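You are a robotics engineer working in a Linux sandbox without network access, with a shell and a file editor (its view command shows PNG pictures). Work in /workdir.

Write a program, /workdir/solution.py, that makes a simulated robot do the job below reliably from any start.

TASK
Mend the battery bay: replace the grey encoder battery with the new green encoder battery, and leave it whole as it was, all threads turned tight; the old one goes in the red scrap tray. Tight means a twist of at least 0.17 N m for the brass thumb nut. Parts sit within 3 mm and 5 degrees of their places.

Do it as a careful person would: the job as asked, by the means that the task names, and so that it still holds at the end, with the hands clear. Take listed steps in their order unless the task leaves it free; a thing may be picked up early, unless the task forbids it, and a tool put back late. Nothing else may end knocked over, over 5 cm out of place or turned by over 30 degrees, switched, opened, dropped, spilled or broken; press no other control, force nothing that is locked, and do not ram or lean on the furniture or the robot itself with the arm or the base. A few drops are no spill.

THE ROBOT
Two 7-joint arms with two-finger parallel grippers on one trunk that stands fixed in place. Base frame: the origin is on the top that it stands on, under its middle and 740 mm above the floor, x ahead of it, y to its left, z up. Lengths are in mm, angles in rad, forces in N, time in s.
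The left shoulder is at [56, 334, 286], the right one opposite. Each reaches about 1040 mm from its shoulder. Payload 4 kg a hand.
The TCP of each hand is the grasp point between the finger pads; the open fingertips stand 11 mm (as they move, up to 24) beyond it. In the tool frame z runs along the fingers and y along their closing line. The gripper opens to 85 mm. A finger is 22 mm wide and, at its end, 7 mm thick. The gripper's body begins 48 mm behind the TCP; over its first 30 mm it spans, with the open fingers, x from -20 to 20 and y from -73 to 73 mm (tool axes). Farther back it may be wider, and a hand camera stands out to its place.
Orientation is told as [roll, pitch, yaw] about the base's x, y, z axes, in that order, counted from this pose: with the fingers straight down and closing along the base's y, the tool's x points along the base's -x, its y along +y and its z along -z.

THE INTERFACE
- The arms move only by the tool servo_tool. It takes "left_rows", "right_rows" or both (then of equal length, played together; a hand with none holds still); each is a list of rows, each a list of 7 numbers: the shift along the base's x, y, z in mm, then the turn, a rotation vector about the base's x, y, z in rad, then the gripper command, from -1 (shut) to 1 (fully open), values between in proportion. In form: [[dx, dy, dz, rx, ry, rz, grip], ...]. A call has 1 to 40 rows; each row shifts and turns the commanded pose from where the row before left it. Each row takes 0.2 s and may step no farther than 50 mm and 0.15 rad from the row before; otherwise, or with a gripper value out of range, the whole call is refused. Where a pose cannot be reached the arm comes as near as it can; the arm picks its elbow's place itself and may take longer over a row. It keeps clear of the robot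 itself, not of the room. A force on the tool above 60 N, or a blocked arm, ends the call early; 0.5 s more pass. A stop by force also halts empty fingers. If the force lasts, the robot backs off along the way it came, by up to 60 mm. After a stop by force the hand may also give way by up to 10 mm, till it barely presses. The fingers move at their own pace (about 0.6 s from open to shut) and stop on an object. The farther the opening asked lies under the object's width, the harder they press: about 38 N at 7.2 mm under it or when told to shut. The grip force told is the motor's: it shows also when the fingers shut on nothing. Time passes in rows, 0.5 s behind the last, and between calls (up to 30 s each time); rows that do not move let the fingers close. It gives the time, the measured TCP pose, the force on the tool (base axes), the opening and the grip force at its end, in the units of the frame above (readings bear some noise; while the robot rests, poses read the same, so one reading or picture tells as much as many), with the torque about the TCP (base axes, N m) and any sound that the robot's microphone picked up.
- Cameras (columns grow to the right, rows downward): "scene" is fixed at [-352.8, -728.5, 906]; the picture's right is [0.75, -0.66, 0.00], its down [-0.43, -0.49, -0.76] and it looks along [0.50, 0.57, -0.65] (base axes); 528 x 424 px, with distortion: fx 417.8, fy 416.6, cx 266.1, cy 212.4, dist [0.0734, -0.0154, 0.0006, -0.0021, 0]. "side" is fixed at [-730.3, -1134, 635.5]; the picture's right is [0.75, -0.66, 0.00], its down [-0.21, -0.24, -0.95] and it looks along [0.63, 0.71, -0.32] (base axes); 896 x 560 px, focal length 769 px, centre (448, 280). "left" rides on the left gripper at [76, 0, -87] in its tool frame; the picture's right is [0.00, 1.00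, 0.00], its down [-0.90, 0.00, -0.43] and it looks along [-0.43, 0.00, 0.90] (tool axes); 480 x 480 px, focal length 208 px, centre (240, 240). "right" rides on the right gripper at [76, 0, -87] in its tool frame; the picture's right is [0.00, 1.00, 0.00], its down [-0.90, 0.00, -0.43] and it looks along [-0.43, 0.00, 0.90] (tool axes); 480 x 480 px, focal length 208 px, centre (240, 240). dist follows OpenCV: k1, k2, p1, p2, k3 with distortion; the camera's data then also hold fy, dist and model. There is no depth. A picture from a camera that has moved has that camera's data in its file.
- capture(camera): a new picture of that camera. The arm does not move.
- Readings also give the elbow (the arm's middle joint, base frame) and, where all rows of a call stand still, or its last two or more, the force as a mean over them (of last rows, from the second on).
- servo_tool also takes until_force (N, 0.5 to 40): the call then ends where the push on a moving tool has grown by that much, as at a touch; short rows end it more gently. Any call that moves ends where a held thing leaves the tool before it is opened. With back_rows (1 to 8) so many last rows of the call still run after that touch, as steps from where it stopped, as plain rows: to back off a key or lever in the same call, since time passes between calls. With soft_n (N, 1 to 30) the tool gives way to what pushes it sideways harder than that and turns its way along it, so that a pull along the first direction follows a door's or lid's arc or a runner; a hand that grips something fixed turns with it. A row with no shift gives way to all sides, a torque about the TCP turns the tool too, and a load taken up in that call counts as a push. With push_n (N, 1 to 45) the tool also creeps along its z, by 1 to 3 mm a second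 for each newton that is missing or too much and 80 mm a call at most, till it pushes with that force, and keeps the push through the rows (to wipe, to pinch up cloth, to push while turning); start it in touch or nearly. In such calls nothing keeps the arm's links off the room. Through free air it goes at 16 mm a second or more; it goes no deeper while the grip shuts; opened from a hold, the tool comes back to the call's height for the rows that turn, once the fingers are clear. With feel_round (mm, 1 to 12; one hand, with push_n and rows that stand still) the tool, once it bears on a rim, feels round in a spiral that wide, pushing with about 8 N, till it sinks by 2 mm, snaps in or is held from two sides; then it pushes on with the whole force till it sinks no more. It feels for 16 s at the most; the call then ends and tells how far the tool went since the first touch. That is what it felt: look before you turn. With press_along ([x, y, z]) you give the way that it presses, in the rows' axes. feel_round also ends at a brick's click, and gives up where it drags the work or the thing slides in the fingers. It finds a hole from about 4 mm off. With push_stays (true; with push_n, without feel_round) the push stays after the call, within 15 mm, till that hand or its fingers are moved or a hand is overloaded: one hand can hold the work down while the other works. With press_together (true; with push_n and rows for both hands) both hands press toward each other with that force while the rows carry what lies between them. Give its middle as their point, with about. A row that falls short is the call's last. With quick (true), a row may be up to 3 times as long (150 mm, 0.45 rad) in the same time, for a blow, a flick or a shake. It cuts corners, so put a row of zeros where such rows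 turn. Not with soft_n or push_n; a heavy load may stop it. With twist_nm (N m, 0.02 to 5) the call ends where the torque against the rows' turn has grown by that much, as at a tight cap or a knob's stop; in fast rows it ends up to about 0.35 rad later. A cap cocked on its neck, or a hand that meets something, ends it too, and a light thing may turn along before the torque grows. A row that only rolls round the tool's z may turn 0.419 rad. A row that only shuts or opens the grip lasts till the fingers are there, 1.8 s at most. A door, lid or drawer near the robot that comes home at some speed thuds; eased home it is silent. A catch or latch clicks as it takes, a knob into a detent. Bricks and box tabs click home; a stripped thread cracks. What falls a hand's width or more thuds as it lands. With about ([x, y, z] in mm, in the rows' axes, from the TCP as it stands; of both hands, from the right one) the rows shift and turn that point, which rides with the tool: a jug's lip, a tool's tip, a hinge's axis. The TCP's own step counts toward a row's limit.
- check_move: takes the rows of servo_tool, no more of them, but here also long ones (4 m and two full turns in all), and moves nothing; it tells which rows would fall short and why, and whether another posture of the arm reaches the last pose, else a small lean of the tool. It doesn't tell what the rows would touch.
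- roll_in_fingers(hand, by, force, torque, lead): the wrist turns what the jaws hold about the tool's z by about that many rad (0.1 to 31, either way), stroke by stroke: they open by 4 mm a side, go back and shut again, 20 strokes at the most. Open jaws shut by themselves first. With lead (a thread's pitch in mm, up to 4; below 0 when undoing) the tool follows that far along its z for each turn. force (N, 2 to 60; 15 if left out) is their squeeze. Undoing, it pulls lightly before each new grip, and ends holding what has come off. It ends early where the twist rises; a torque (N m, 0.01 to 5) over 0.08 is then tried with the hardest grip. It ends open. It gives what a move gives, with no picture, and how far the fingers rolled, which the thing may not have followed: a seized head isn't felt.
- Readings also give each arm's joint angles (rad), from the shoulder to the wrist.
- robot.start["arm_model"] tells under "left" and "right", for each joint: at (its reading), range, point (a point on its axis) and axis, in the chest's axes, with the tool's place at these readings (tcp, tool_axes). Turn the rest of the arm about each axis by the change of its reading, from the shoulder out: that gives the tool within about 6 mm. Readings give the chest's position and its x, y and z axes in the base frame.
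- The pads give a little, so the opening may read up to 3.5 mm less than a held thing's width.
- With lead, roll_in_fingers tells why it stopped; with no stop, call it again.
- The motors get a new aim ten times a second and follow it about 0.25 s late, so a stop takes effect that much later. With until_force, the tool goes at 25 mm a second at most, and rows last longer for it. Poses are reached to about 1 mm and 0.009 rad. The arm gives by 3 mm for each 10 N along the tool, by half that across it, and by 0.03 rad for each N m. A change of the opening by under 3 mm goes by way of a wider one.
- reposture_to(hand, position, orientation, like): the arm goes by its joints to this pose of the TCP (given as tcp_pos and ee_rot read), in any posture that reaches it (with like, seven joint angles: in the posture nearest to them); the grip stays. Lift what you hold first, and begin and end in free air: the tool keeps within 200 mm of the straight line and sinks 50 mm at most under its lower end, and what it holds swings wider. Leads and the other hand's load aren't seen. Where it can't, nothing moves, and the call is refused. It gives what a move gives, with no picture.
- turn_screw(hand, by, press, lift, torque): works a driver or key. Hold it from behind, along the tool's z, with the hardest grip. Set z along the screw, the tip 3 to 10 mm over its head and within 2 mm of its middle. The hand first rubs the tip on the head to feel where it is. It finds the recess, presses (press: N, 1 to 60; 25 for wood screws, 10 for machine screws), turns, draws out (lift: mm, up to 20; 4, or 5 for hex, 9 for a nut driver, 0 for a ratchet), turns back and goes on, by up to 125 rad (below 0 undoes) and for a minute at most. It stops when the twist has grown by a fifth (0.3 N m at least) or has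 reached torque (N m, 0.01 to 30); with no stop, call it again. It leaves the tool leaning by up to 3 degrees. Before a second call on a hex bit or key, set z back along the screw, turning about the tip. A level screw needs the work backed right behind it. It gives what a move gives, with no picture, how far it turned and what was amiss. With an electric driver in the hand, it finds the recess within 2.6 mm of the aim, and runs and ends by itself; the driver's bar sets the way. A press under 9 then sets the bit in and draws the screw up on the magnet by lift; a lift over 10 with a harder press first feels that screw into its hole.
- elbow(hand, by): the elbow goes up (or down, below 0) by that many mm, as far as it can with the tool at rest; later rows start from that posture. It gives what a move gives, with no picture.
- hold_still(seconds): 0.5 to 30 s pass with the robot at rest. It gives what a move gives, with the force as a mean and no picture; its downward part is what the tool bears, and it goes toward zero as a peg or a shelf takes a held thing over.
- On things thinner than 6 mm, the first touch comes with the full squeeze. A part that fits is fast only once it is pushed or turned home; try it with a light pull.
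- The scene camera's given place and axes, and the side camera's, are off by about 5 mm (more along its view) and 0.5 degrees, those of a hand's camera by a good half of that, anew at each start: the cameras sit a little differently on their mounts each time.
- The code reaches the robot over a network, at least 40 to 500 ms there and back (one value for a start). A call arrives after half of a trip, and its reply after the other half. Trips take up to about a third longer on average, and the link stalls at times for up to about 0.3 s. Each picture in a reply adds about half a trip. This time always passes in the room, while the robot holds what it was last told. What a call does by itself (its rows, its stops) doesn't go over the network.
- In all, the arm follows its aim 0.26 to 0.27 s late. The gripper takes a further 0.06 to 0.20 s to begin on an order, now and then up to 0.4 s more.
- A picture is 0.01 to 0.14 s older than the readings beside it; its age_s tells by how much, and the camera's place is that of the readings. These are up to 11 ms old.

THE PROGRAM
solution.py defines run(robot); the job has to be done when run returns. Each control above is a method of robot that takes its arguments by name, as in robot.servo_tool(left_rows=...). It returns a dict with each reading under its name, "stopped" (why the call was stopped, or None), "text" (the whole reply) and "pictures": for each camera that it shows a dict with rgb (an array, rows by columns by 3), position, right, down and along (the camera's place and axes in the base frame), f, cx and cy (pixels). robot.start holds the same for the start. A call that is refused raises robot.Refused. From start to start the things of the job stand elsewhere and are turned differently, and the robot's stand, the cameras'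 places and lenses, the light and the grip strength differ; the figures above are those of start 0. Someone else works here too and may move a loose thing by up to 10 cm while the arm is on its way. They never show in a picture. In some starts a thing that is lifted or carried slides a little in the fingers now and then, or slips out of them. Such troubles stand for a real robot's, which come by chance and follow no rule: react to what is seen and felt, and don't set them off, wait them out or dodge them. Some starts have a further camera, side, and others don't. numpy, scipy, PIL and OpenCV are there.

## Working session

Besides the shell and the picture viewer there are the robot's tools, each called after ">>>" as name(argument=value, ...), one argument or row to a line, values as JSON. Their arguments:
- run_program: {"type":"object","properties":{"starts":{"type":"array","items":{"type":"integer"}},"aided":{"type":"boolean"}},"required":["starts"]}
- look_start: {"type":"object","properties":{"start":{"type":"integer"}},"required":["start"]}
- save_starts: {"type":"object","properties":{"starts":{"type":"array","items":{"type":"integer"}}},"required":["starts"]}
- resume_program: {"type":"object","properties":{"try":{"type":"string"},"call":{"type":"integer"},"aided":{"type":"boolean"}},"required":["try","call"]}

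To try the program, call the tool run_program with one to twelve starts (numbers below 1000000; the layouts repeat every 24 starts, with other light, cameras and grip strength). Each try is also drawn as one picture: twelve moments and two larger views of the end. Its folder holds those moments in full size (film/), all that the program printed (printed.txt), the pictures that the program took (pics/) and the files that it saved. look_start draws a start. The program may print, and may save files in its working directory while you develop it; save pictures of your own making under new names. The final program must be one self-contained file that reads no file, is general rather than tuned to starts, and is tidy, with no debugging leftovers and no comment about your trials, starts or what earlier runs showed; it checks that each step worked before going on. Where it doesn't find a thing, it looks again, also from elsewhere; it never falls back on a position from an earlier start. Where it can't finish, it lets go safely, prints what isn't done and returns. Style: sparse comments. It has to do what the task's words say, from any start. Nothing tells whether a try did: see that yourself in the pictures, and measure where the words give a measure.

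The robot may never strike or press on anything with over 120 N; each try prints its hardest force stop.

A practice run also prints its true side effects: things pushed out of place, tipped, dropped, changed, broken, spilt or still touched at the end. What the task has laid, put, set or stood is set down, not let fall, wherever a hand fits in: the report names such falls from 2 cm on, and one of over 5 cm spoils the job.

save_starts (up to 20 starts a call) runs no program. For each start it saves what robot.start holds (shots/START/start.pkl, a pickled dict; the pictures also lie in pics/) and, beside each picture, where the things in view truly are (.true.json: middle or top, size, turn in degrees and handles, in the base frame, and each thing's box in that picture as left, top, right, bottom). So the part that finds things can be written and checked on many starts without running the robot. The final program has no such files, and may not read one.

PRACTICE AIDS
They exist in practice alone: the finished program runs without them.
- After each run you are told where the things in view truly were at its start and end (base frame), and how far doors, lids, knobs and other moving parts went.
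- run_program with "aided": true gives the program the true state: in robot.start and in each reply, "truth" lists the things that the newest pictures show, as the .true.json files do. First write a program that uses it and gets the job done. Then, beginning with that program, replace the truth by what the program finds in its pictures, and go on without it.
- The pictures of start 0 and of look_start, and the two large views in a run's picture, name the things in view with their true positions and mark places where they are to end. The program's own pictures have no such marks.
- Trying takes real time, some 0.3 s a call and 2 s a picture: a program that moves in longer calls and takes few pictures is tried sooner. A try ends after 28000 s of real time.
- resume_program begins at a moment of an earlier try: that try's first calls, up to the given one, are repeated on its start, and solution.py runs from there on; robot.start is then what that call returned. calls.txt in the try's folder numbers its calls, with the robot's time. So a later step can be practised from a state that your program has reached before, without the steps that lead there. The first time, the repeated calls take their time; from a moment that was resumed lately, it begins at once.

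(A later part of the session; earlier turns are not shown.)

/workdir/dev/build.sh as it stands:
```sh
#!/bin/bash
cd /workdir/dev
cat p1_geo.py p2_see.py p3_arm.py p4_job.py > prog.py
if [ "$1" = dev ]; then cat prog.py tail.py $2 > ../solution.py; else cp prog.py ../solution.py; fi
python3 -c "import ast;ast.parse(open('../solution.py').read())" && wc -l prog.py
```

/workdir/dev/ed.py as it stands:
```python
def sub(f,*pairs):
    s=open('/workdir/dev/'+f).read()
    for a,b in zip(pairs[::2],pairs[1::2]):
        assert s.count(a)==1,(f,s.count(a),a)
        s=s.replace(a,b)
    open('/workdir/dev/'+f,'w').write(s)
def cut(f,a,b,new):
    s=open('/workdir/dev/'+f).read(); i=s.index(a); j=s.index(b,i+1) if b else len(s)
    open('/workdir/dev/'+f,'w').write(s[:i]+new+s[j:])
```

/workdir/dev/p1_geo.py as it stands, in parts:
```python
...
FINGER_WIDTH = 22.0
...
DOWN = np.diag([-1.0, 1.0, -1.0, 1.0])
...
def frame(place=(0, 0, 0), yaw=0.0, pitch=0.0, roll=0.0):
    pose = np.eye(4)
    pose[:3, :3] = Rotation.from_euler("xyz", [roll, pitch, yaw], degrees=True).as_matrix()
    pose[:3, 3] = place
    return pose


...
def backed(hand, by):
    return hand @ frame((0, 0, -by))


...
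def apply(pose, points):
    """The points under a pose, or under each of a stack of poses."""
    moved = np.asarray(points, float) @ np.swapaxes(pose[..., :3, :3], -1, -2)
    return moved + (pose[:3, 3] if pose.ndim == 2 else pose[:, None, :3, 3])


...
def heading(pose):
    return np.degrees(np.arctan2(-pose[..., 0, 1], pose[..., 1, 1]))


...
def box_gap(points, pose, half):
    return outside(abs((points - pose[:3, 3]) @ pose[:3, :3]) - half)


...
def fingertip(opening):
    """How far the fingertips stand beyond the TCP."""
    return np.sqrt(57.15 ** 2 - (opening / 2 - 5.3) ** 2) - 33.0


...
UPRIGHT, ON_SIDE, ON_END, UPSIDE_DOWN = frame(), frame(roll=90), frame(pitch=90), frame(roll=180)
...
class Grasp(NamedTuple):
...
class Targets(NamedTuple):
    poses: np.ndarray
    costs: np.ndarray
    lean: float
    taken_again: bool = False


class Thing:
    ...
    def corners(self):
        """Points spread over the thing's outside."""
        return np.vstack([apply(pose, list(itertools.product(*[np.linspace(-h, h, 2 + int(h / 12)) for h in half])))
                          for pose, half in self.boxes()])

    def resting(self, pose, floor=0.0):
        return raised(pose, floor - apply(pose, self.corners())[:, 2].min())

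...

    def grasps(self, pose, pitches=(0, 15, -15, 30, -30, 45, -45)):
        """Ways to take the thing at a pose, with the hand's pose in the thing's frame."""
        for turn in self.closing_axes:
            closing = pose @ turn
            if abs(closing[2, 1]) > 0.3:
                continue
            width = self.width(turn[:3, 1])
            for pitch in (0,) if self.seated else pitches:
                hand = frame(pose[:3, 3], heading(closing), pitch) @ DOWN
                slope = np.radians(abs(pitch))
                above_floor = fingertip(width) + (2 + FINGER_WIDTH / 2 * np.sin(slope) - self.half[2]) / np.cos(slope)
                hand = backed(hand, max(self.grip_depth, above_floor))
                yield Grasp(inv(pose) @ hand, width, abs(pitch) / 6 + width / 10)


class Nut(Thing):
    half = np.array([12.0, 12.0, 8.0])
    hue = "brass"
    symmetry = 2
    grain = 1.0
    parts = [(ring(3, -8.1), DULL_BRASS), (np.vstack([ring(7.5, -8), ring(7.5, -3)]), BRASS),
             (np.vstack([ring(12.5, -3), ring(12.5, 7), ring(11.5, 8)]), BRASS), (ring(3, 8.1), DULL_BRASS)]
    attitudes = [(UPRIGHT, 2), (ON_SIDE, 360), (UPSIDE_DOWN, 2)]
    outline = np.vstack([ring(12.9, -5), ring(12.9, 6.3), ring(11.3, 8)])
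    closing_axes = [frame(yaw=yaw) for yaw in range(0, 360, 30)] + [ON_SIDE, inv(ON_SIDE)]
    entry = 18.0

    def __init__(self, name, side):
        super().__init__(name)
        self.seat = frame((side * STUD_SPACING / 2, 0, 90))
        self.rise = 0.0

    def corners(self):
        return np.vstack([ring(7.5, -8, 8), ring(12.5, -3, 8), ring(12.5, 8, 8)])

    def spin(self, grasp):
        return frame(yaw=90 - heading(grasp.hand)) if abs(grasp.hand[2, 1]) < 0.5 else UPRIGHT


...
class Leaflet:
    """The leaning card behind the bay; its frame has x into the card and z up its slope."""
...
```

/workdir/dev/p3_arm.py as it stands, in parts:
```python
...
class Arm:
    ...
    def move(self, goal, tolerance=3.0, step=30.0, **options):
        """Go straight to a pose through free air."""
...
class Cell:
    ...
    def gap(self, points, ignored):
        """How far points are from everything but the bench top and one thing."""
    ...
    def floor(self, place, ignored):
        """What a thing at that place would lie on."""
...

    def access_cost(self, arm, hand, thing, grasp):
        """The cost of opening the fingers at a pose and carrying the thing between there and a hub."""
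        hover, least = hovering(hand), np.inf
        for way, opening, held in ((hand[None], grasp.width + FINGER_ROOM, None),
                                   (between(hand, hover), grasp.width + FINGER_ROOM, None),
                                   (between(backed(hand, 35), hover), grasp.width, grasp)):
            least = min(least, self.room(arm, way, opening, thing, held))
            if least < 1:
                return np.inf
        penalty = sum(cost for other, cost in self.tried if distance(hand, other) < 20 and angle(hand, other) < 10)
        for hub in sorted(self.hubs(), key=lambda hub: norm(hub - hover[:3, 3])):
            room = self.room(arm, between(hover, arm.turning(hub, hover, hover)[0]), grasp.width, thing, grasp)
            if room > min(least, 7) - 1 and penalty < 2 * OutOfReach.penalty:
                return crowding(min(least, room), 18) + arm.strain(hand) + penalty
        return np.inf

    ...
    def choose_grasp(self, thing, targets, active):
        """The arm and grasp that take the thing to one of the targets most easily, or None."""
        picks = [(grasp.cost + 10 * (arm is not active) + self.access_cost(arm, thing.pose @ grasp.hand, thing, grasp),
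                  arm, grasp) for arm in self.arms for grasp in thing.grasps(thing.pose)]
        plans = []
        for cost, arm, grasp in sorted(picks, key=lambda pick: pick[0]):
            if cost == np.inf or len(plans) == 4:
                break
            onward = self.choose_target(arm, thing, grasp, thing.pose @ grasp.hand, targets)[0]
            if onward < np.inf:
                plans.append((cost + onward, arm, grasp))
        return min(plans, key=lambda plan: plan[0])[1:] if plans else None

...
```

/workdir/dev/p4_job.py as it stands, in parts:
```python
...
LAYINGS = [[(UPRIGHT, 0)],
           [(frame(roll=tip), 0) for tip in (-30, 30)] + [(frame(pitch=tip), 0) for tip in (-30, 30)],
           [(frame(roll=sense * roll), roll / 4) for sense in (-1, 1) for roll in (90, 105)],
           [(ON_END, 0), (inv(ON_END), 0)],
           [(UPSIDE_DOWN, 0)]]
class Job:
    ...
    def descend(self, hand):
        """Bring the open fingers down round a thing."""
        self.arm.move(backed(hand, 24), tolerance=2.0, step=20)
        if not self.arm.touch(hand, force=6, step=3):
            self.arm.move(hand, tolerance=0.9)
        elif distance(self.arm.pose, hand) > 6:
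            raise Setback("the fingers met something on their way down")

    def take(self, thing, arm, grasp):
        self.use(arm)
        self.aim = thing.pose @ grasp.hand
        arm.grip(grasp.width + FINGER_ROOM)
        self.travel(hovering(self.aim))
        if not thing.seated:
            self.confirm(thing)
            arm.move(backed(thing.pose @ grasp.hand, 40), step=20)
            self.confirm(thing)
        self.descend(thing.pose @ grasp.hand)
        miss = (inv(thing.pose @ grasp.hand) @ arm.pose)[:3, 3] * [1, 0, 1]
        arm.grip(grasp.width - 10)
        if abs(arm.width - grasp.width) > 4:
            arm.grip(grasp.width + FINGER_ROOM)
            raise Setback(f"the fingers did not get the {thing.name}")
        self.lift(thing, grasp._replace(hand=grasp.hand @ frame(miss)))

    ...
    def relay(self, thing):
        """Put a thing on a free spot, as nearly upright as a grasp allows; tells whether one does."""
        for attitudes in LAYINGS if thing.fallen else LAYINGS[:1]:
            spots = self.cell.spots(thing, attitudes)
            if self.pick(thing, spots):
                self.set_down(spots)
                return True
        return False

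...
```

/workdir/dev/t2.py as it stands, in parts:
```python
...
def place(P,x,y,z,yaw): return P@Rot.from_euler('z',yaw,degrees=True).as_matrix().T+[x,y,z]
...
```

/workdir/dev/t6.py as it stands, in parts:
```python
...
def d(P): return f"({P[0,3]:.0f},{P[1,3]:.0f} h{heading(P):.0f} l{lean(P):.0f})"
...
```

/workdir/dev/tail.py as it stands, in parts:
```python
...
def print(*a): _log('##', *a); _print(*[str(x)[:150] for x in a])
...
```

```bash
cd /workdir/dev; python3 - <<'EOF'
from ed import *
cut('p1_geo.py','    def grasps(self, pose','class Nut(','''    def grasps(self, pose, pitches=(0, 15, -15, 30, -30, 45, -45), offsets=(0,)):
        """Ways to take the thing at a pose, with the hand's pose in the thing's frame."""
        for turn, pitch, offset in itertools.product(self.closing_axes, (0,) if self.seated else pitches, offsets):
            closing, width, slope = pose @ turn, self.width(turn[:3, 1]), np.radians(abs(pitch))
            if abs(closing[2, 1]) < 0.3:
                hand = inv(pose) @ frame(pose[:3, 3], heading(closing), pitch) @ DOWN
                aside = offset * self.width(hand[:3, 0])
                height = self.half[2] + aside * (pose @ hand)[2, 0]
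                above_floor = fingertip(width) + (2 + FINGER_WIDTH / 2 * np.sin(slope) - height) / np.cos(slope)
                if above_floor < fingertip(width) + 5:
                    yield Grasp(hand @ frame((aside, 0, -max(self.grip_depth, above_floor))), width,
                                abs(pitch) / 6 + width / 10 + 10 * abs(offset))


''')
sub('p1_geo.py','''    taken_again: bool = False
''','''    taken_again: bool = False
    cramped: bool = False
''')
sub('p3_arm.py','def access_cost(self, arm, hand, thing, grasp):','def access_cost(self, arm, hand, thing, grasp, needed=1.0):','if least < 1:','if least < needed:',
'''        picks = [(grasp.cost + 10 * (arm is not active) + self.access_cost(arm, thing.pose @ grasp.hand, thing, grasp),
                  arm, grasp) for arm in self.arms for grasp in thing.grasps(thing.pose)]
        plans = []
''','''        offsets, needed = ((0, 0.2, -0.2, 0.37, -0.37), -3.0) if targets.cramped else ((0,), 1.0)
        picks, plans = [], []
        for arm, grasp in itertools.product(self.arms, thing.grasps(thing.pose, offsets=offsets)):
            access = self.access_cost(arm, thing.pose @ grasp.hand, thing, grasp, needed)
            picks.append((grasp.cost + access + 10 * (arm is not active), arm, grasp))
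''')
sub('p4_job.py','''        for attitudes in LAYINGS if thing.fallen else LAYINGS[:1]:
            spots = self.cell.spots(thing, attitudes)
''','''        for cramped, attitudes in itertools.product((False, True), LAYINGS if thing.fallen else LAYINGS[:1]):
            spots = self.cell.spots(thing, attitudes)._replace(cramped=cramped)
''','self.arm.move(backed(hand, 24), tolerance=2.0, step=20)','self.arm.move(backed(hand, 24), tolerance=2.0, step=5, until_force=10)',
'arm.move(backed(thing.pose @ grasp.hand, 40), step=20)','arm.move(backed(thing.pose @ grasp.hand, 40), step=5, until_force=10)')
EOF
./build.sh dev; cat > t12.py <<'EOF'
from t6 import *
rng=np.random.default_rng(int(sys.argv[1])); n=0; R=[]
while n<int(sys.argv[2]):
    bx=rng.choice([115,115,165]); J=Job(rb); C=J.cell; C.bay=frame((bx,0,0),-90); C.leaflet=Leaflet(bx+rng.uniform(70,105),rng.uniform(-100,100),0)
    J.tray.pose=frame((60,190,12.5),-80); arm=J.arms[1]; t=J.nuts[0] if sys.argv[3]=='nut' else J.new; t.seated=False
    k=rng.integers(2); pl=np.r_[rng.uniform(20,280),rng.uniform(-260,90),0]
    t.pose=t.resting(frame(pl,rng.uniform(0,360))@[ON_SIDE,UPRIGHT][k],C.floor(pl,t).place[2])
    if n==0 and sys.argv[3]=='nut': C.bay=frame((115,0,0),-90); C.leaflet=Leaflet(207,64,0); t.pose=t.resting(frame((201.3,-81.9,0),179.9)@ON_SIDE)
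    else:
        pts=apply(t.pose,t.corners()); g=C.gap(pts,t).min()+(6 if box_gap(pts,C.leaflet.pose,C.leaflet.half).min()<10 else 0)
        if not -.5<g<4 or t.pose[2,3]>40: continue
    n+=1; t0=time.time(); out='STUCK'
    for cr,(i,A) in itertools.product((False,True),enumerate(LAYINGS)):
        p=C.choose_grasp(t,C.spots(t,A)._replace(cramped=cr),arm)
        if p: out=f'{"cramped" if cr else "plain"} {i} {d(t.pose@p[1].hand)}'; break
    R.append(out.split()[0])
    if 'plain' not in out: print(bx,'SU'[k],t.pose[:3,3].round(),out,f'{time.time()-t0:.0f}s',flush=True)
import collections; print(collections.Counter(R))
EOF
export OMP_NUM_THREADS=1; timeout 550 python3 t12.py 1 30 nut > /tmp/a.txt & timeout 550 python3 t12.py 2 30 bat > /tmp/b.txt; wait; cat /tmp/a.txt; grep "STUCK\|Counter" /tmp/b.txt
```

```text
1481 prog.py
115 U [201. -82.  12.] cramped 2 (192,-82 h-0 l0) 6s
165 S [ 239. -123.   12.] cramped 2 (230,-122 h-9 l0) 3s
165 U [161. -86.  13.] cramped 0 (165,-100 h104 l15) 3s
115 U [122. -86.  13.] cramped 0 (123,-100 h95 l15) 3s
115 U [203.  44.   8.] cramped 0 (194,42 h9 l0) 3s
115 U [176. -58.   8.] cramped 0 (171,-58 h-3 l0) 3s
115 S [ 216. -204.   12.] cramped 1 (216,-216 h93 l15) 2s
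115 S [172.  58.  18.] STUCK 3s
115 U [204. -82.   8.] cramped 0 (195,-81 h-8 l0) 2s
115 S [ 60. -59.  18.] STUCK 3s
115 S [208. -43.  12.] cramped 2 (202,-42 h-2 l0) 4s
115 U [91. 88.  8.] cramped 0 (89,93 h-73 l0) 5s
165 U [219.  -5.  13.] cramped 0 (228,-4 h8 l0) 4s
165 U [213. -80.  13.] cramped 0 (213,-80 h123 l0) 4s
115 S [ 173. -112.   12.] cramped 2 (168,-112 h5 l0) 5s
115 S [ 59. -42.  18.] STUCK 3s
115 S [ 58. -54.  18.] STUCK 3s
115 S [168. -23.  18.] cramped 2 (173,-24 h-12 l0) 2s
115 U [177. -42.   8.] STUCK 5s
115 S [169. -51.  18.] cramped 2 (174,-51 h-0 l0) 5s
115 U [ 51. -43.   8.] STUCK 5s
Counter({'cramped': 15, 'plain': 9, 'STUCK': 6})
165 U [204. -75.  18.] STUCK 4s
115 U [180.  20.  12.] STUCK 4s
115 S [ 272. -252.   15.] STUCK 3s
115 S [ 222. -197.   15.] STUCK 3s
115 S [45. 57. 15.] STUCK 4s
115 S [173. -50.  20.] STUCK 4s
115 S [181. -39.  15.] STUCK 4s
115 U [170.   0.  17.] STUCK 4s
Counter({'plain': 18, 'STUCK': 8, 'cramped': 4})
```

```bash
cd /workdir/dev; python3 - <<'EOF'
from ed import *
cut('p1_geo.py','    def grasps(self, pose','class Nut(','''    def grasps(self, pose, pitches=(0, 15, -15, 30, -30, 45, -45), cramped=False):
        """Ways to take the thing at a pose, with the hand in the thing's frame; if cramped, also skewed and off centre."""
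        axes = [turn for turn in self.closing_axes if abs((pose @ turn)[2, 1]) < 0.3]
        skews, offsets = ((0, 22, -22), (0, 0.2, -0.2, 0.37, -0.37)) if cramped else ((0,), (0,))
        for turn, pitch, skew, offset in itertools.product(axes, (0,) if self.seated else pitches, skews, offsets):
            hand = inv(pose) @ frame(pose[:3, 3], heading(pose @ turn) + skew, pitch) @ DOWN
            width, aside, slope = self.width(turn[:3, 1]), offset * self.width(hand[:3, 0]), np.radians(abs(pitch))
            height = self.half[2] + aside * (pose @ hand)[2, 0]
            above_floor = fingertip(width) + (2 + FINGER_WIDTH / 2 * np.sin(slope) - height) / np.cos(slope)
            if above_floor < fingertip(width) + 5:
                yield Grasp(hand @ frame((aside, 0, -max(self.grip_depth, above_floor))), width,
                            (abs(pitch) + abs(skew)) / 6 + width / 10 + 10 * abs(offset))


''')
sub('p3_arm.py','''        offsets, needed = ((0, 0.2, -0.2, 0.37, -0.37), -3.0) if targets.cramped else ((0,), 1.0)
''','','offsets=offsets','cramped=targets.cramped','thing, grasp, needed)\n','thing, grasp, -3.0 if targets.cramped else 1.0)\n')
EOF
./build.sh dev; export OMP_NUM_THREADS=1; timeout 550 python3 t12.py 1 30 nut > /tmp/a.txt & timeout 550 python3 t12.py 2 30 bat > /tmp/b.txt; wait;  grep -h "STUCK\|Counter" /tmp/a.txt /tmp/b.txt
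```

```text
1480 prog.py
115 S [ 60. -59.  18.] STUCK 5s
115 S [ 59. -42.  18.] STUCK 5s
115 U [ 51. -43.   8.] STUCK 11s
Counter({'cramped': 18, 'plain': 9, 'STUCK': 3})
165 U [204. -75.  18.] STUCK 6s
115 U [180.  20.  12.] STUCK 6s
115 S [ 272. -252.   15.] STUCK 5s
115 S [45. 57. 15.] STUCK 6s
115 S [173. -50.  20.] STUCK 6s
115 S [181. -39.  15.] STUCK 6s
115 U [170.   0.  17.] STUCK 6s
Counter({'plain': 18, 'STUCK': 7, 'cramped': 5})
```

>>> run_program(
  starts=[3,9,13,24,26,30,35,36,38,39,40,41],
  aided=true,
)

```text
start 3: the program ran to its end; ended at 1509 s after 749 calls; force stops 0; side effects: none; picture: runs/022_start3/film.png
truly, at the start (base frame, mm): battery cover middle [115.0, 0.0, 87.0], turned -90.0 degrees; green encoder battery middle [78.0, -121.0, 13.0], turned -112.0 degrees; brass thumb nut middle [115.0, 56.0, 90.0], turned -90.0 degrees; brass thumb nut middle [115.0, -56.0, 90.0], turned -90.0 degrees; grey encoder battery middle [115.0, 0.0, 63.0], turned -90.0 degrees; red scrap tray top [11.0, 173.0, 4.0], turned -103.0 degrees; gripper leaflet middle [214.0, -690.0, 133.0], turned -90.0 degrees; carton leaflet middle [234.0, 910.0, 133.0], turned -90.0 degrees; red tape gun middle [-86.0, 644.0, 29.0], turned 10.0 degrees
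truly, at the end (base frame, mm): battery cover middle [115.0, -1.0, 86.0], turned -91.0 degrees; green encoder battery middle [115.0, 0.0, 63.0], turned -90.0 degrees; brass thumb nut middle [115.0, 56.0, 90.0], turned -111.0 degrees; brass thumb nut middle [115.0, -56.0, 90.0], turned -6.0 degrees; grey encoder battery middle [15.0, 173.0, 17.0], turned -103.0 degrees; red scrap tray top [11.0, 173.0, 4.0], turned -103.0 degrees; gripper leaflet middle [214.0, -690.0, 133.0], turned -90.0 degrees; carton leaflet middle [234.0, 910.0, 133.0], turned -90.0 degrees; red tape gun middle [-86.0, 644.0, 29.0], turned 10.0 degrees
Setback: the left thumb nut slipped out of the fingers
Setback: the left thumb nut is not where it was
Setback: the left thumb nut is not where it was
Setback: the left thumb nut slipped out of the fingers
Setback: the left hand fell short of its goal
Setback: the left hand fell short of its goal
Setback: the left thumb nut is not where it was
The battery bay is mended.

start 9: the program ran to its end; ended at 1159 s after 522 calls; force stops 0; side effects: none; picture: runs/022_start9/film.png
truly, at the start (base frame, mm): battery cover middle [115.0, 0.0, 87.0], turned -90.0 degrees; green encoder battery middle [-1.0, -202.0, 13.0], turned -115.0 degrees; brass thumb nut middle [115.0, 56.0, 90.0], turned -90.0 degrees; brass thumb nut middle [115.0, -56.0, 90.0], turned -90.0 degrees; grey encoder battery middle [115.0, 0.0, 63.0], turned -90.0 degrees; red scrap tray top [74.0, 189.0, 4.0], turned -65.0 degrees; gripper leaflet middle [214.0, -690.0, 133.0], turned -90.0 degrees; carton leaflet middle [234.0, 910.0, 133.0], turned -90.0 degrees; red tape gun middle [-86.0, 644.0, 29.0], turned 10.0 degrees
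truly, at the end (base frame, mm): battery cover middle [116.0, 1.0, 87.0], turned -90.0 degrees; green encoder battery middle [115.0, 0.0, 63.0], turned -90.0 degrees; brass thumb nut middle [49.0, -155.0, 12.0], turned 121.0 degrees; brass thumb nut middle [115.0, -56.0, 90.0], turned 134.0 degrees; grey encoder battery middle [76.0, 190.0, 17.0], turned -35.0 degrees; red scrap tray top [74.0, 189.0, 4.0], turned -65.0 degrees; blue air fitting middle [10.0, -470.0, 13.0], turned -90.0 degrees; knurled nut middle [-60.0, -470.0, 8.0], turned -90.0 degrees; gripper finger middle [-135.0, -471.0, 26.0], turned 90.0 degrees; gripper leaflet middle [214.0, -690.0, 133.0], turned -90.0 degrees; battery leaflet middle [259.0, 35.0, 128.0], turned -83.0 degrees; jaw sensor middle [5.0, -540.0, 14.0], turned -90.0 degrees; spacer bush middle [-65.0, -540.0, 8.0], turned -180.0 degrees; sliding jaw middle [-135.0, -543.0, 19.0], turned 90.0 degrees; brass piston middle [-205.0, -540.0, 12.0], turned -180.0 degrees; scrap tray middle [74.0, 189.0, 13.0], turned -65.0 degrees
Setback: the left thumb nut slipped out of the fingers
Setback: the fingers did not get the left thumb nut
Setback: the left thumb nut is not where it was
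Setback: the fingers did not get the left thumb nut
Setback: the left hand fell short of its goal
Setback: the left hand fell short of its goal
Setback: the left hand fell short of its goal
Setback: the left hand fell short of its goal
Setback: the left hand fell short of its goal
Setback: the left hand fell short of its goal
Stopped: too many setbacks. Not done: refit and tighten the left thumb nut; check the scrap tray.

start 13: the program ran to its end; ended at 1077 s after 513 calls; force stops 0; side effects: none; picture: runs/022_start13/film.png
truly, at the start (base frame, mm): battery cover middle [115.0, 0.0, 87.0], turned -90.0 degrees; green encoder battery middle [175.0, -216.0, 13.0], turned -165.0 degrees; brass thumb nut middle [115.0, 56.0, 90.0], turned -90.0 degrees; brass thumb nut middle [115.0, -56.0, 90.0], turned -90.0 degrees; grey encoder battery middle [115.0, 0.0, 63.0], turned -90.0 degrees; red scrap tray top [71.0, 188.0, 4.0], turned -70.0 degrees; gripper leaflet middle [214.0, -690.0, 133.0], turned -90.0 degrees; carton leaflet middle [234.0, 910.0, 133.0], turned -90.0 degrees; red tape gun middle [-86.0, 644.0, 29.0], turned 10.0 degrees
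truly, at the end (base frame, mm): battery cover middle [115.0, 0.0, 86.0], turned -90.0 degrees; green encoder battery middle [115.0, 0.0, 63.0], turned -90.0 degrees; brass thumb nut middle [115.0, 56.0, 90.0], turned 13.0 degrees; brass thumb nut middle [115.0, -56.0, 90.0], turned 154.0 degrees; grey encoder battery middle [71.0, 190.0, 17.0], turned -40.0 degrees; red scrap tray top [71.0, 188.0, 4.0], turned -70.0 degrees; gripper leaflet middle [214.0, -690.0, 133.0], turned -90.0 degrees; carton leaflet middle [234.0, 910.0, 133.0], turned -90.0 degrees; red tape gun middle [-86.0, 644.0, 29.0], turned 10.0 degrees
The battery bay is mended.

start 24: the program ran to its end; ended at 1204 s after 548 calls; force stops 0; side effects: none; picture: runs/022_start24/film.png
truly, at the start (base frame, mm): battery cover middle [115.0, 0.0, 87.0], turned -90.0 degrees; green encoder battery middle [43.0, -235.0, 13.0], turned -67.0 degrees; brass thumb nut middle [115.0, 56.0, 90.0], turned -90.0 degrees; brass thumb nut middle [115.0, -56.0, 90.0], turned -90.0 degrees; grey encoder battery middle [115.0, 0.0, 63.0], turned -90.0 degrees; red scrap tray top [44.0, 165.0, 4.0], turned -109.0 degrees; gripper leaflet middle [214.0, -690.0, 133.0], turned -90.0 degrees; carton leaflet middle [234.0, 910.0, 133.0], turned -90.0 degrees; red tape gun middle [-86.0, 644.0, 29.0], turned 10.0 degrees
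truly, at the end (base frame, mm): battery cover middle [115.0, 1.0, 86.0], turned -90.0 degrees; green encoder battery middle [115.0, 0.0, 63.0], turned -90.0 degrees; brass thumb nut middle [115.0, 56.0, 90.0], turned -30.0 degrees; brass thumb nut middle [115.0, -56.0, 90.0], turned 150.0 degrees; grey encoder battery middle [48.0, 165.0, 17.0], turned -79.0 degrees; red scrap tray top [44.0, 165.0, 4.0], turned -109.0 degrees; gripper leaflet middle [214.0, -690.0, 133.0], turned -90.0 degrees; carton leaflet middle [234.0, 910.0, 133.0], turned -90.0 degrees; red tape gun middle [-86.0, 644.0, 29.0], turned 10.0 degrees
The battery bay is mended.

start 26: the program ran to its end; ended at 1128 s after 539 calls; force stops 0; side effects: none; picture: runs/022_start26/film.png
truly, at the start (base frame, mm): battery cover middle [115.0, 0.0, 87.0], turned -90.0 degrees; green encoder battery middle [51.0, -114.0, 13.0], turned 137.0 degrees; brass thumb nut middle [115.0, 56.0, 90.0], turned -90.0 degrees; brass thumb nut middle [115.0, -56.0, 90.0], turned -90.0 degrees; grey encoder battery middle [115.0, 0.0, 63.0], turned -90.0 degrees; red scrap tray top [102.0, 207.0, 4.0], turned -85.0 degrees; gripper leaflet middle [214.0, -690.0, 133.0], turned -90.0 degrees; carton leaflet middle [234.0, 910.0, 133.0], turned -90.0 degrees; red tape gun middle [-86.0, 644.0, 29.0], turned 10.0 degrees
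truly, at the end (base frame, mm): battery cover middle [115.0, -1.0, 86.0], turned -90.0 degrees; brass thumb nut middle [115.0, 56.0, 90.0], turned 160.0 degrees; brass thumb nut middle [115.0, -56.0, 90.0], turned 86.0 degrees; grey encoder battery middle [102.0, 208.0, 17.0], turned -115.0 degrees; red scrap tray top [102.0, 207.0, 4.0], turned -85.0 degrees; gripper leaflet middle [214.0, -690.0, 133.0], turned -90.0 degrees; carton leaflet middle [234.0, 910.0, 133.0], turned -90.0 degrees; red tape gun middle [-86.0, 644.0, 29.0], turned 10.0 degrees
The battery bay is mended.

start 30: the program ran to its end; ended at 1365 s after 595 calls; force stops 0; side effects: none; picture: runs/022_start30/film.png
truly, at the start (base frame, mm): battery cover middle [115.0, 0.0, 87.0], turned -90.0 degrees; green encoder battery middle [155.0, -125.0, 13.0], turned 76.0 degrees; brass thumb nut middle [115.0, 56.0, 90.0], turned -90.0 degrees; brass thumb nut middle [115.0, -56.0, 90.0], turned -90.0 degrees; grey encoder battery middle [115.0, 0.0, 63.0], turned -90.0 degrees; red scrap tray top [21.0, 170.0, 4.0], turned -118.0 degrees; gripper leaflet middle [214.0, -690.0, 133.0], turned -90.0 degrees; carton leaflet middle [234.0, 910.0, 133.0], turned -90.0 degrees; red tape gun middle [-86.0, 644.0, 29.0], turned 10.0 degrees
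truly, at the end (base frame, mm): battery cover middle [115.0, 0.0, 86.0], turned 90.0 degrees; green encoder battery middle [115.0, 0.0, 63.0], turned -90.0 degrees; brass thumb nut middle [115.0, 56.0, 90.0], turned -19.0 degrees; brass thumb nut middle [115.0, -56.0, 90.0], turned -137.0 degrees; grey encoder battery middle [19.0, 169.0, 17.0], turned -88.0 degrees; red scrap tray top [21.0, 170.0, 4.0], turned -118.0 degrees; gripper leaflet middle [214.0, -690.0, 133.0], turned -90.0 degrees; carton leaflet middle [234.0, 910.0, 133.0], turned -90.0 degrees; red tape gun middle [-86.0, 644.0, 29.0], turned 10.0 degrees
Setback: the right thumb nut slipped out of the fingers
Setback: the cover slipped out of the fingers
The battery bay is mended.

start 35: the program ran to its end; ended at 1189 s after 517 calls; force stops 0; side effects: none; picture: runs/022_start35/film.png
truly, at the start (base frame, mm): battery cover middle [115.0, 0.0, 87.0], turned -90.0 degrees; green encoder battery middle [42.0, -136.0, 13.0], turned -105.0 degrees; brass thumb nut middle [115.0, 56.0, 90.0], turned -90.0 degrees; brass thumb nut middle [115.0, -56.0, 90.0], turned -90.0 degrees; grey encoder battery middle [115.0, 0.0, 63.0], turned -90.0 degrees; red scrap tray top [31.0, 165.0, 4.0], turned -61.0 degrees; gripper leaflet middle [214.0, -690.0, 133.0], turned -90.0 degrees; carton leaflet middle [234.0, 910.0, 133.0], turned -90.0 degrees; red tape gun middle [-86.0, 644.0, 29.0], turned 10.0 degrees
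truly, at the end (base frame, mm): battery cover middle [114.0, -1.0, 86.0], turned -90.0 degrees; green encoder battery middle [115.0, 0.0, 63.0], turned -91.0 degrees; brass thumb nut middle [115.0, 56.0, 90.0], turned -24.0 degrees; brass thumb nut middle [115.0, -56.0, 90.0], turned 156.0 degrees; grey encoder battery middle [31.0, 163.0, 17.0], turned -92.0 degrees; red scrap tray top [31.0, 165.0, 4.0], turned -62.0 degrees; gripper leaflet middle [214.0, -690.0, 133.0], turned -90.0 degrees; carton leaflet middle [234.0, 910.0, 133.0], turned -90.0 degrees; red tape gun middle [-86.0, 644.0, 29.0], turned 10.0 degrees
Setback: the green battery is not where it was
Setback: the green battery is not where it was
The battery bay is mended.

start 36: the program ran to its end; ended at 1068 s after 464 calls; force stops 0; side effects: none; picture: runs/022_start36/film.png
truly, at the start (base frame, mm): battery cover middle [115.0, 0.0, 87.0], turned -90.0 degrees; green encoder battery middle [168.0, -117.0, 13.0], turned 9.0 degrees; brass thumb nut middle [115.0, 56.0, 90.0], turned -90.0 degrees; brass thumb nut middle [115.0, -56.0, 90.0], turned -90.0 degrees; grey encoder battery middle [115.0, 0.0, 63.0], turned -90.0 degrees; red scrap tray top [84.0, 177.0, 4.0], turned -117.0 degrees; gripper leaflet middle [214.0, -690.0, 133.0], turned -90.0 degrees; carton leaflet middle [234.0, 910.0, 133.0], turned -90.0 degrees; red tape gun middle [-86.0, 644.0, 29.0], turned 10.0 degrees
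truly, at the end (base frame, mm): battery cover middle [114.0, -1.0, 86.0], turned -90.0 degrees; green encoder battery middle [115.0, 0.0, 63.0], turned -90.0 degrees; brass thumb nut middle [115.0, 56.0, 90.0], turned 74.0 degrees; brass thumb nut middle [115.0, -56.0, 90.0], turned 162.0 degrees; grey encoder battery middle [83.0, 177.0, 17.0], turned -88.0 degrees; red scrap tray top [84.0, 177.0, 4.0], turned -117.0 degrees; gripper leaflet middle [214.0, -690.0, 133.0], turned -90.0 degrees; carton leaflet middle [234.0, 910.0, 133.0], turned -90.0 degrees; red tape gun middle [-86.0, 644.0, 29.0], turned 10.0 degrees
The battery bay is mended.

start 38: the program ran to its end; ended at 553 s after 201 calls; force stops 0; side effects: none; picture: runs/022_start38/film.png
truly, at the start (base frame, mm): battery cover middle [115.0, 0.0, 87.0], turned -90.0 degrees; green encoder battery middle [3.0, -142.0, 13.0], turned 12.0 degrees; brass thumb nut middle [115.0, 56.0, 90.0], turned -90.0 degrees; brass thumb nut middle [115.0, -56.0, 90.0], turned -90.0 degrees; grey encoder battery middle [115.0, 0.0, 63.0], turned -90.0 degrees; red scrap tray top [26.0, 143.0, 4.0], turned -78.0 degrees; gripper leaflet middle [214.0, -690.0, 133.0], turned -90.0 degrees; carton leaflet middle [234.0, 910.0, 133.0], turned -90.0 degrees; red tape gun middle [-86.0, 644.0, 29.0], turned 10.0 degrees
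truly, at the end (base frame, mm): battery cover middle [115.0, 0.0, 87.0], turned -90.0 degrees; green encoder battery middle [3.0, -142.0, 13.0], turned 12.0 degrees; brass thumb nut middle [115.0, 56.0, 90.0], turned -90.0 degrees; brass thumb nut middle [136.0, -331.0, 12.0], turned 134.0 degrees; grey encoder battery middle [115.0, 0.0, 63.0], turned -90.0 degrees; red scrap tray top [26.0, 143.0, 4.0], turned -78.0 degrees; gripper leaflet middle [214.0, -690.0, 133.0], turned -90.0 degrees; carton leaflet middle [234.0, 910.0, 133.0], turned -90.0 degrees; red tape gun middle [-86.0, 644.0, 29.0], turned 10.0 degrees
Setback: the right thumb nut slipped out of the fingers
Setback: the left hand fell short of its goal
Setback: the left hand fell short of its goal
Setback: the right thumb nut is not where it was
Setback: the right thumb nut is not where it was
Setback: the right thumb nut is not where it was
Setback: the right thumb nut is not where it was
Setback: the right thumb nut is not where it was
Setback: the left hand fell short of its goal
Setback: the right thumb nut is not where it was
Stopped: too many setbacks. Not done: take off the right thumb nut; take off the left thumb nut; take off the cover; put the grey battery in the scrap

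start 39: the program ran to its end; ended at 1245 s after 505 calls; force stops 0; side effects: none; picture: runs/022_start39/film.png
truly, at the start (base frame, mm): battery cover middle [165.0, 0.0, 87.0], turned -90.0 degrees; green encoder battery middle [80.0, -93.0, 13.0], turned -160.0 degrees; brass thumb nut middle [165.0, 56.0, 90.0], turned -90.0 degrees; brass thumb nut middle [165.0, -56.0, 90.0], turned -90.0 degrees; grey encoder battery middle [165.0, 0.0, 63.0], turned -90.0 degrees; red scrap tray top [61.0, 199.0, 4.0], turned -78.0 degrees; gripper leaflet middle [264.0, -690.0, 133.0], turned -90.0 degrees; jaw sensor middle [55.0, -540.0, 14.0], turned -90.0 degrees; battery leaflet middle [304.0, 42.0, 128.0], turned -97.0 degrees; blue air fitting middle [60.0, -470.0, 13.0], turned -90.0 degrees; spacer bush middle [-15.0, -540.0, 8.0], turned -180.0 degrees; knurled nut middle [-10.0, -470.0, 8.0], turned -90.0 degrees; sliding jaw middle [-85.0, -543.0, 19.0], turned 90.0 degrees; gripper finger middle [-85.0, -471.0, 26.0], turned 90.0 degrees
truly, at the end (base frame, mm): battery cover middle [165.0, 0.0, 86.0], turned -90.0 degrees; green encoder battery middle [165.0, 0.0, 63.0], turned -90.0 degrees; brass thumb nut middle [165.0, 56.0, 90.0], turned 135.0 degrees; brass thumb nut middle [165.0, -56.0, 90.0], turned 132.0 degrees; grey encoder battery middle [63.0, 201.0, 17.0], turned 41.0 degrees; red scrap tray top [61.0, 199.0, 4.0], turned -78.0 degrees; gripper leaflet middle [264.0, -690.0, 133.0], turned -90.0 degrees; carton leaflet middle [284.0, 910.0, 133.0], turned -90.0 degrees; red tape gun middle [-36.0, 644.0, 29.0], turned 10.0 degrees; brown carton back top flap middle [4.0, 870.0, 11.0], turned to 0.0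 degrees (shut 90.0, open 0.0); jaw sensor middle [55.0, -540.0, 14.0], turned -90.0 degrees
truly, parts that move: brown carton back top flap turns from 90 (shut) to 0 (open) degrees: 0 at the start, 0 to 0 on the way, 0 at the end
The battery bay is mended.

start 40: the program ran to its end; ended at 1159 s after 533 calls; force stops 0; side effects: none; picture: runs/022_start40/film.png
truly, at the start (base frame, mm): battery cover middle [115.0, 0.0, 87.0], turned -90.0 degrees; green encoder battery middle [71.0, -117.0, 13.0], turned 79.0 degrees; brass thumb nut middle [115.0, 56.0, 90.0], turned -90.0 degrees; brass thumb nut middle [115.0, -56.0, 90.0], turned -90.0 degrees; grey encoder battery middle [115.0, 0.0, 63.0], turned -90.0 degrees; red scrap tray top [49.0, 178.0, 4.0], turned -115.0 degrees; gripper leaflet middle [214.0, -690.0, 133.0], turned -90.0 degrees; carton leaflet middle [234.0, 910.0, 133.0], turned -90.0 degrees; red tape gun middle [-86.0, 644.0, 29.0], turned 10.0 degrees
truly, at the end (base frame, mm): battery cover middle [116.0, 1.0, 86.0], turned -90.0 degrees; green encoder battery middle [115.0, 0.0, 63.0], turned -90.0 degrees; brass thumb nut middle [115.0, 56.0, 90.0], turned -106.0 degrees; brass thumb nut middle [115.0, -56.0, 90.0], turned 68.0 degrees; grey encoder battery middle [52.0, 178.0, 17.0], turned -86.0 degrees; red scrap tray top [49.0, 178.0, 4.0], turned -115.0 degrees; gripper leaflet middle [214.0, -690.0, 133.0], turned -90.0 degrees; carton leaflet middle [234.0, 910.0, 133.0], turned -90.0 degrees; red tape gun middle [-86.0, 644.0, 29.0], turned 10.0 degrees
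Setback: the left thumb nut slipped out of the fingers
The battery bay is mended.

start 41: the program ran to its end; ended at 1115 s after 525 calls; force stops 0; side effects: none; picture: runs/022_start41/film.png
truly, at the start (base frame, mm): battery cover middle [115.0, 0.0, 87.0], turned -90.0 degrees; green encoder battery middle [122.0, -191.0, 13.0], turned -116.0 degrees; brass thumb nut middle [115.0, 56.0, 90.0], turned -90.0 degrees; brass thumb nut middle [115.0, -56.0, 90.0], turned -90.0 degrees; grey encoder battery middle [115.0, 0.0, 63.0], turned -90.0 degrees; red scrap tray top [28.0, 183.0, 4.0], turned -108.0 degrees; gripper leaflet middle [214.0, -690.0, 133.0], turned -90.0 degrees; carton leaflet middle [234.0, 910.0, 133.0], turned -90.0 degrees; red tape gun middle [-86.0, 644.0, 29.0], turned 10.0 degrees
truly, at the end (base frame, mm): battery cover middle [115.0, -1.0, 86.0], turned -89.0 degrees; green encoder battery middle [115.0, 0.0, 63.0], turned -90.0 degrees; brass thumb nut middle [115.0, 56.0, 90.0], turned -96.0 degrees; brass thumb nut middle [115.0, -56.0, 90.0], turned 160.0 degrees; grey encoder battery middle [26.0, 179.0, 17.0], turned -78.0 degrees; red scrap tray top [28.0, 183.0, 4.0], turned -108.0 degrees; gripper leaflet middle [214.0, -690.0, 133.0], turned -90.0 degrees; carton leaflet middle [234.0, 910.0, 133.0], turned -90.0 degrees; red tape gun middle [-86.0, 644.0, 29.0], turned 10.0 degrees
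The battery bay is mended.
```

```bash
cd /workdir; ls; ls dev; ls runs | tail -20; wc -l dev/p*.py
```

```text
__pycache__
dev
pics
runs
shots
solution.py
start0
build.sh
dat.py
e1.py
e2.py
e3.py
e4.py
e5.py
e6.py
e7.py
e8.py
ed.py
f1.py
f2.py
f3.py
f4.py
fl.py
fl.sh
g1.py
g2.py
g3.py
g4.py
g5.py
g6.py
lg.sh
lib0.py
mont.py
mounts.pkl
n1.py
n2.py
n3.py
n4.py
n5.py
old1
old2
oldprog.py
p1_geo.py
p2_see.py
p3_arm.py
p4_job.py
pk.py
prog.py
s1.py
s2.py
s3.py
t1.py
t10.py
t11.py
t12.py
t2.py
t3.py
t4.py
t5.py
t6.py
t7.py
t8.py
t9.py
tail.py
v0.py
x1.py
x2.py
x3.py
x4.py
x5.py
020_start26
020_start29
020_start30
020_start32
020_start34
021_start24
021_start26
021_start30
022_start13
022_start24
022_start26
022_start3
022_start30
022_start35
022_start36
022_start38
022_start39
022_start40
022_start41
022_start9
   357 dev/p1_geo.py
   321 dev/p2_see.py
   325 dev/p3_arm.py
   477 dev/p4_job.py
    19 dev/pk.py
  1480 dev/prog.py
  2979 total
```

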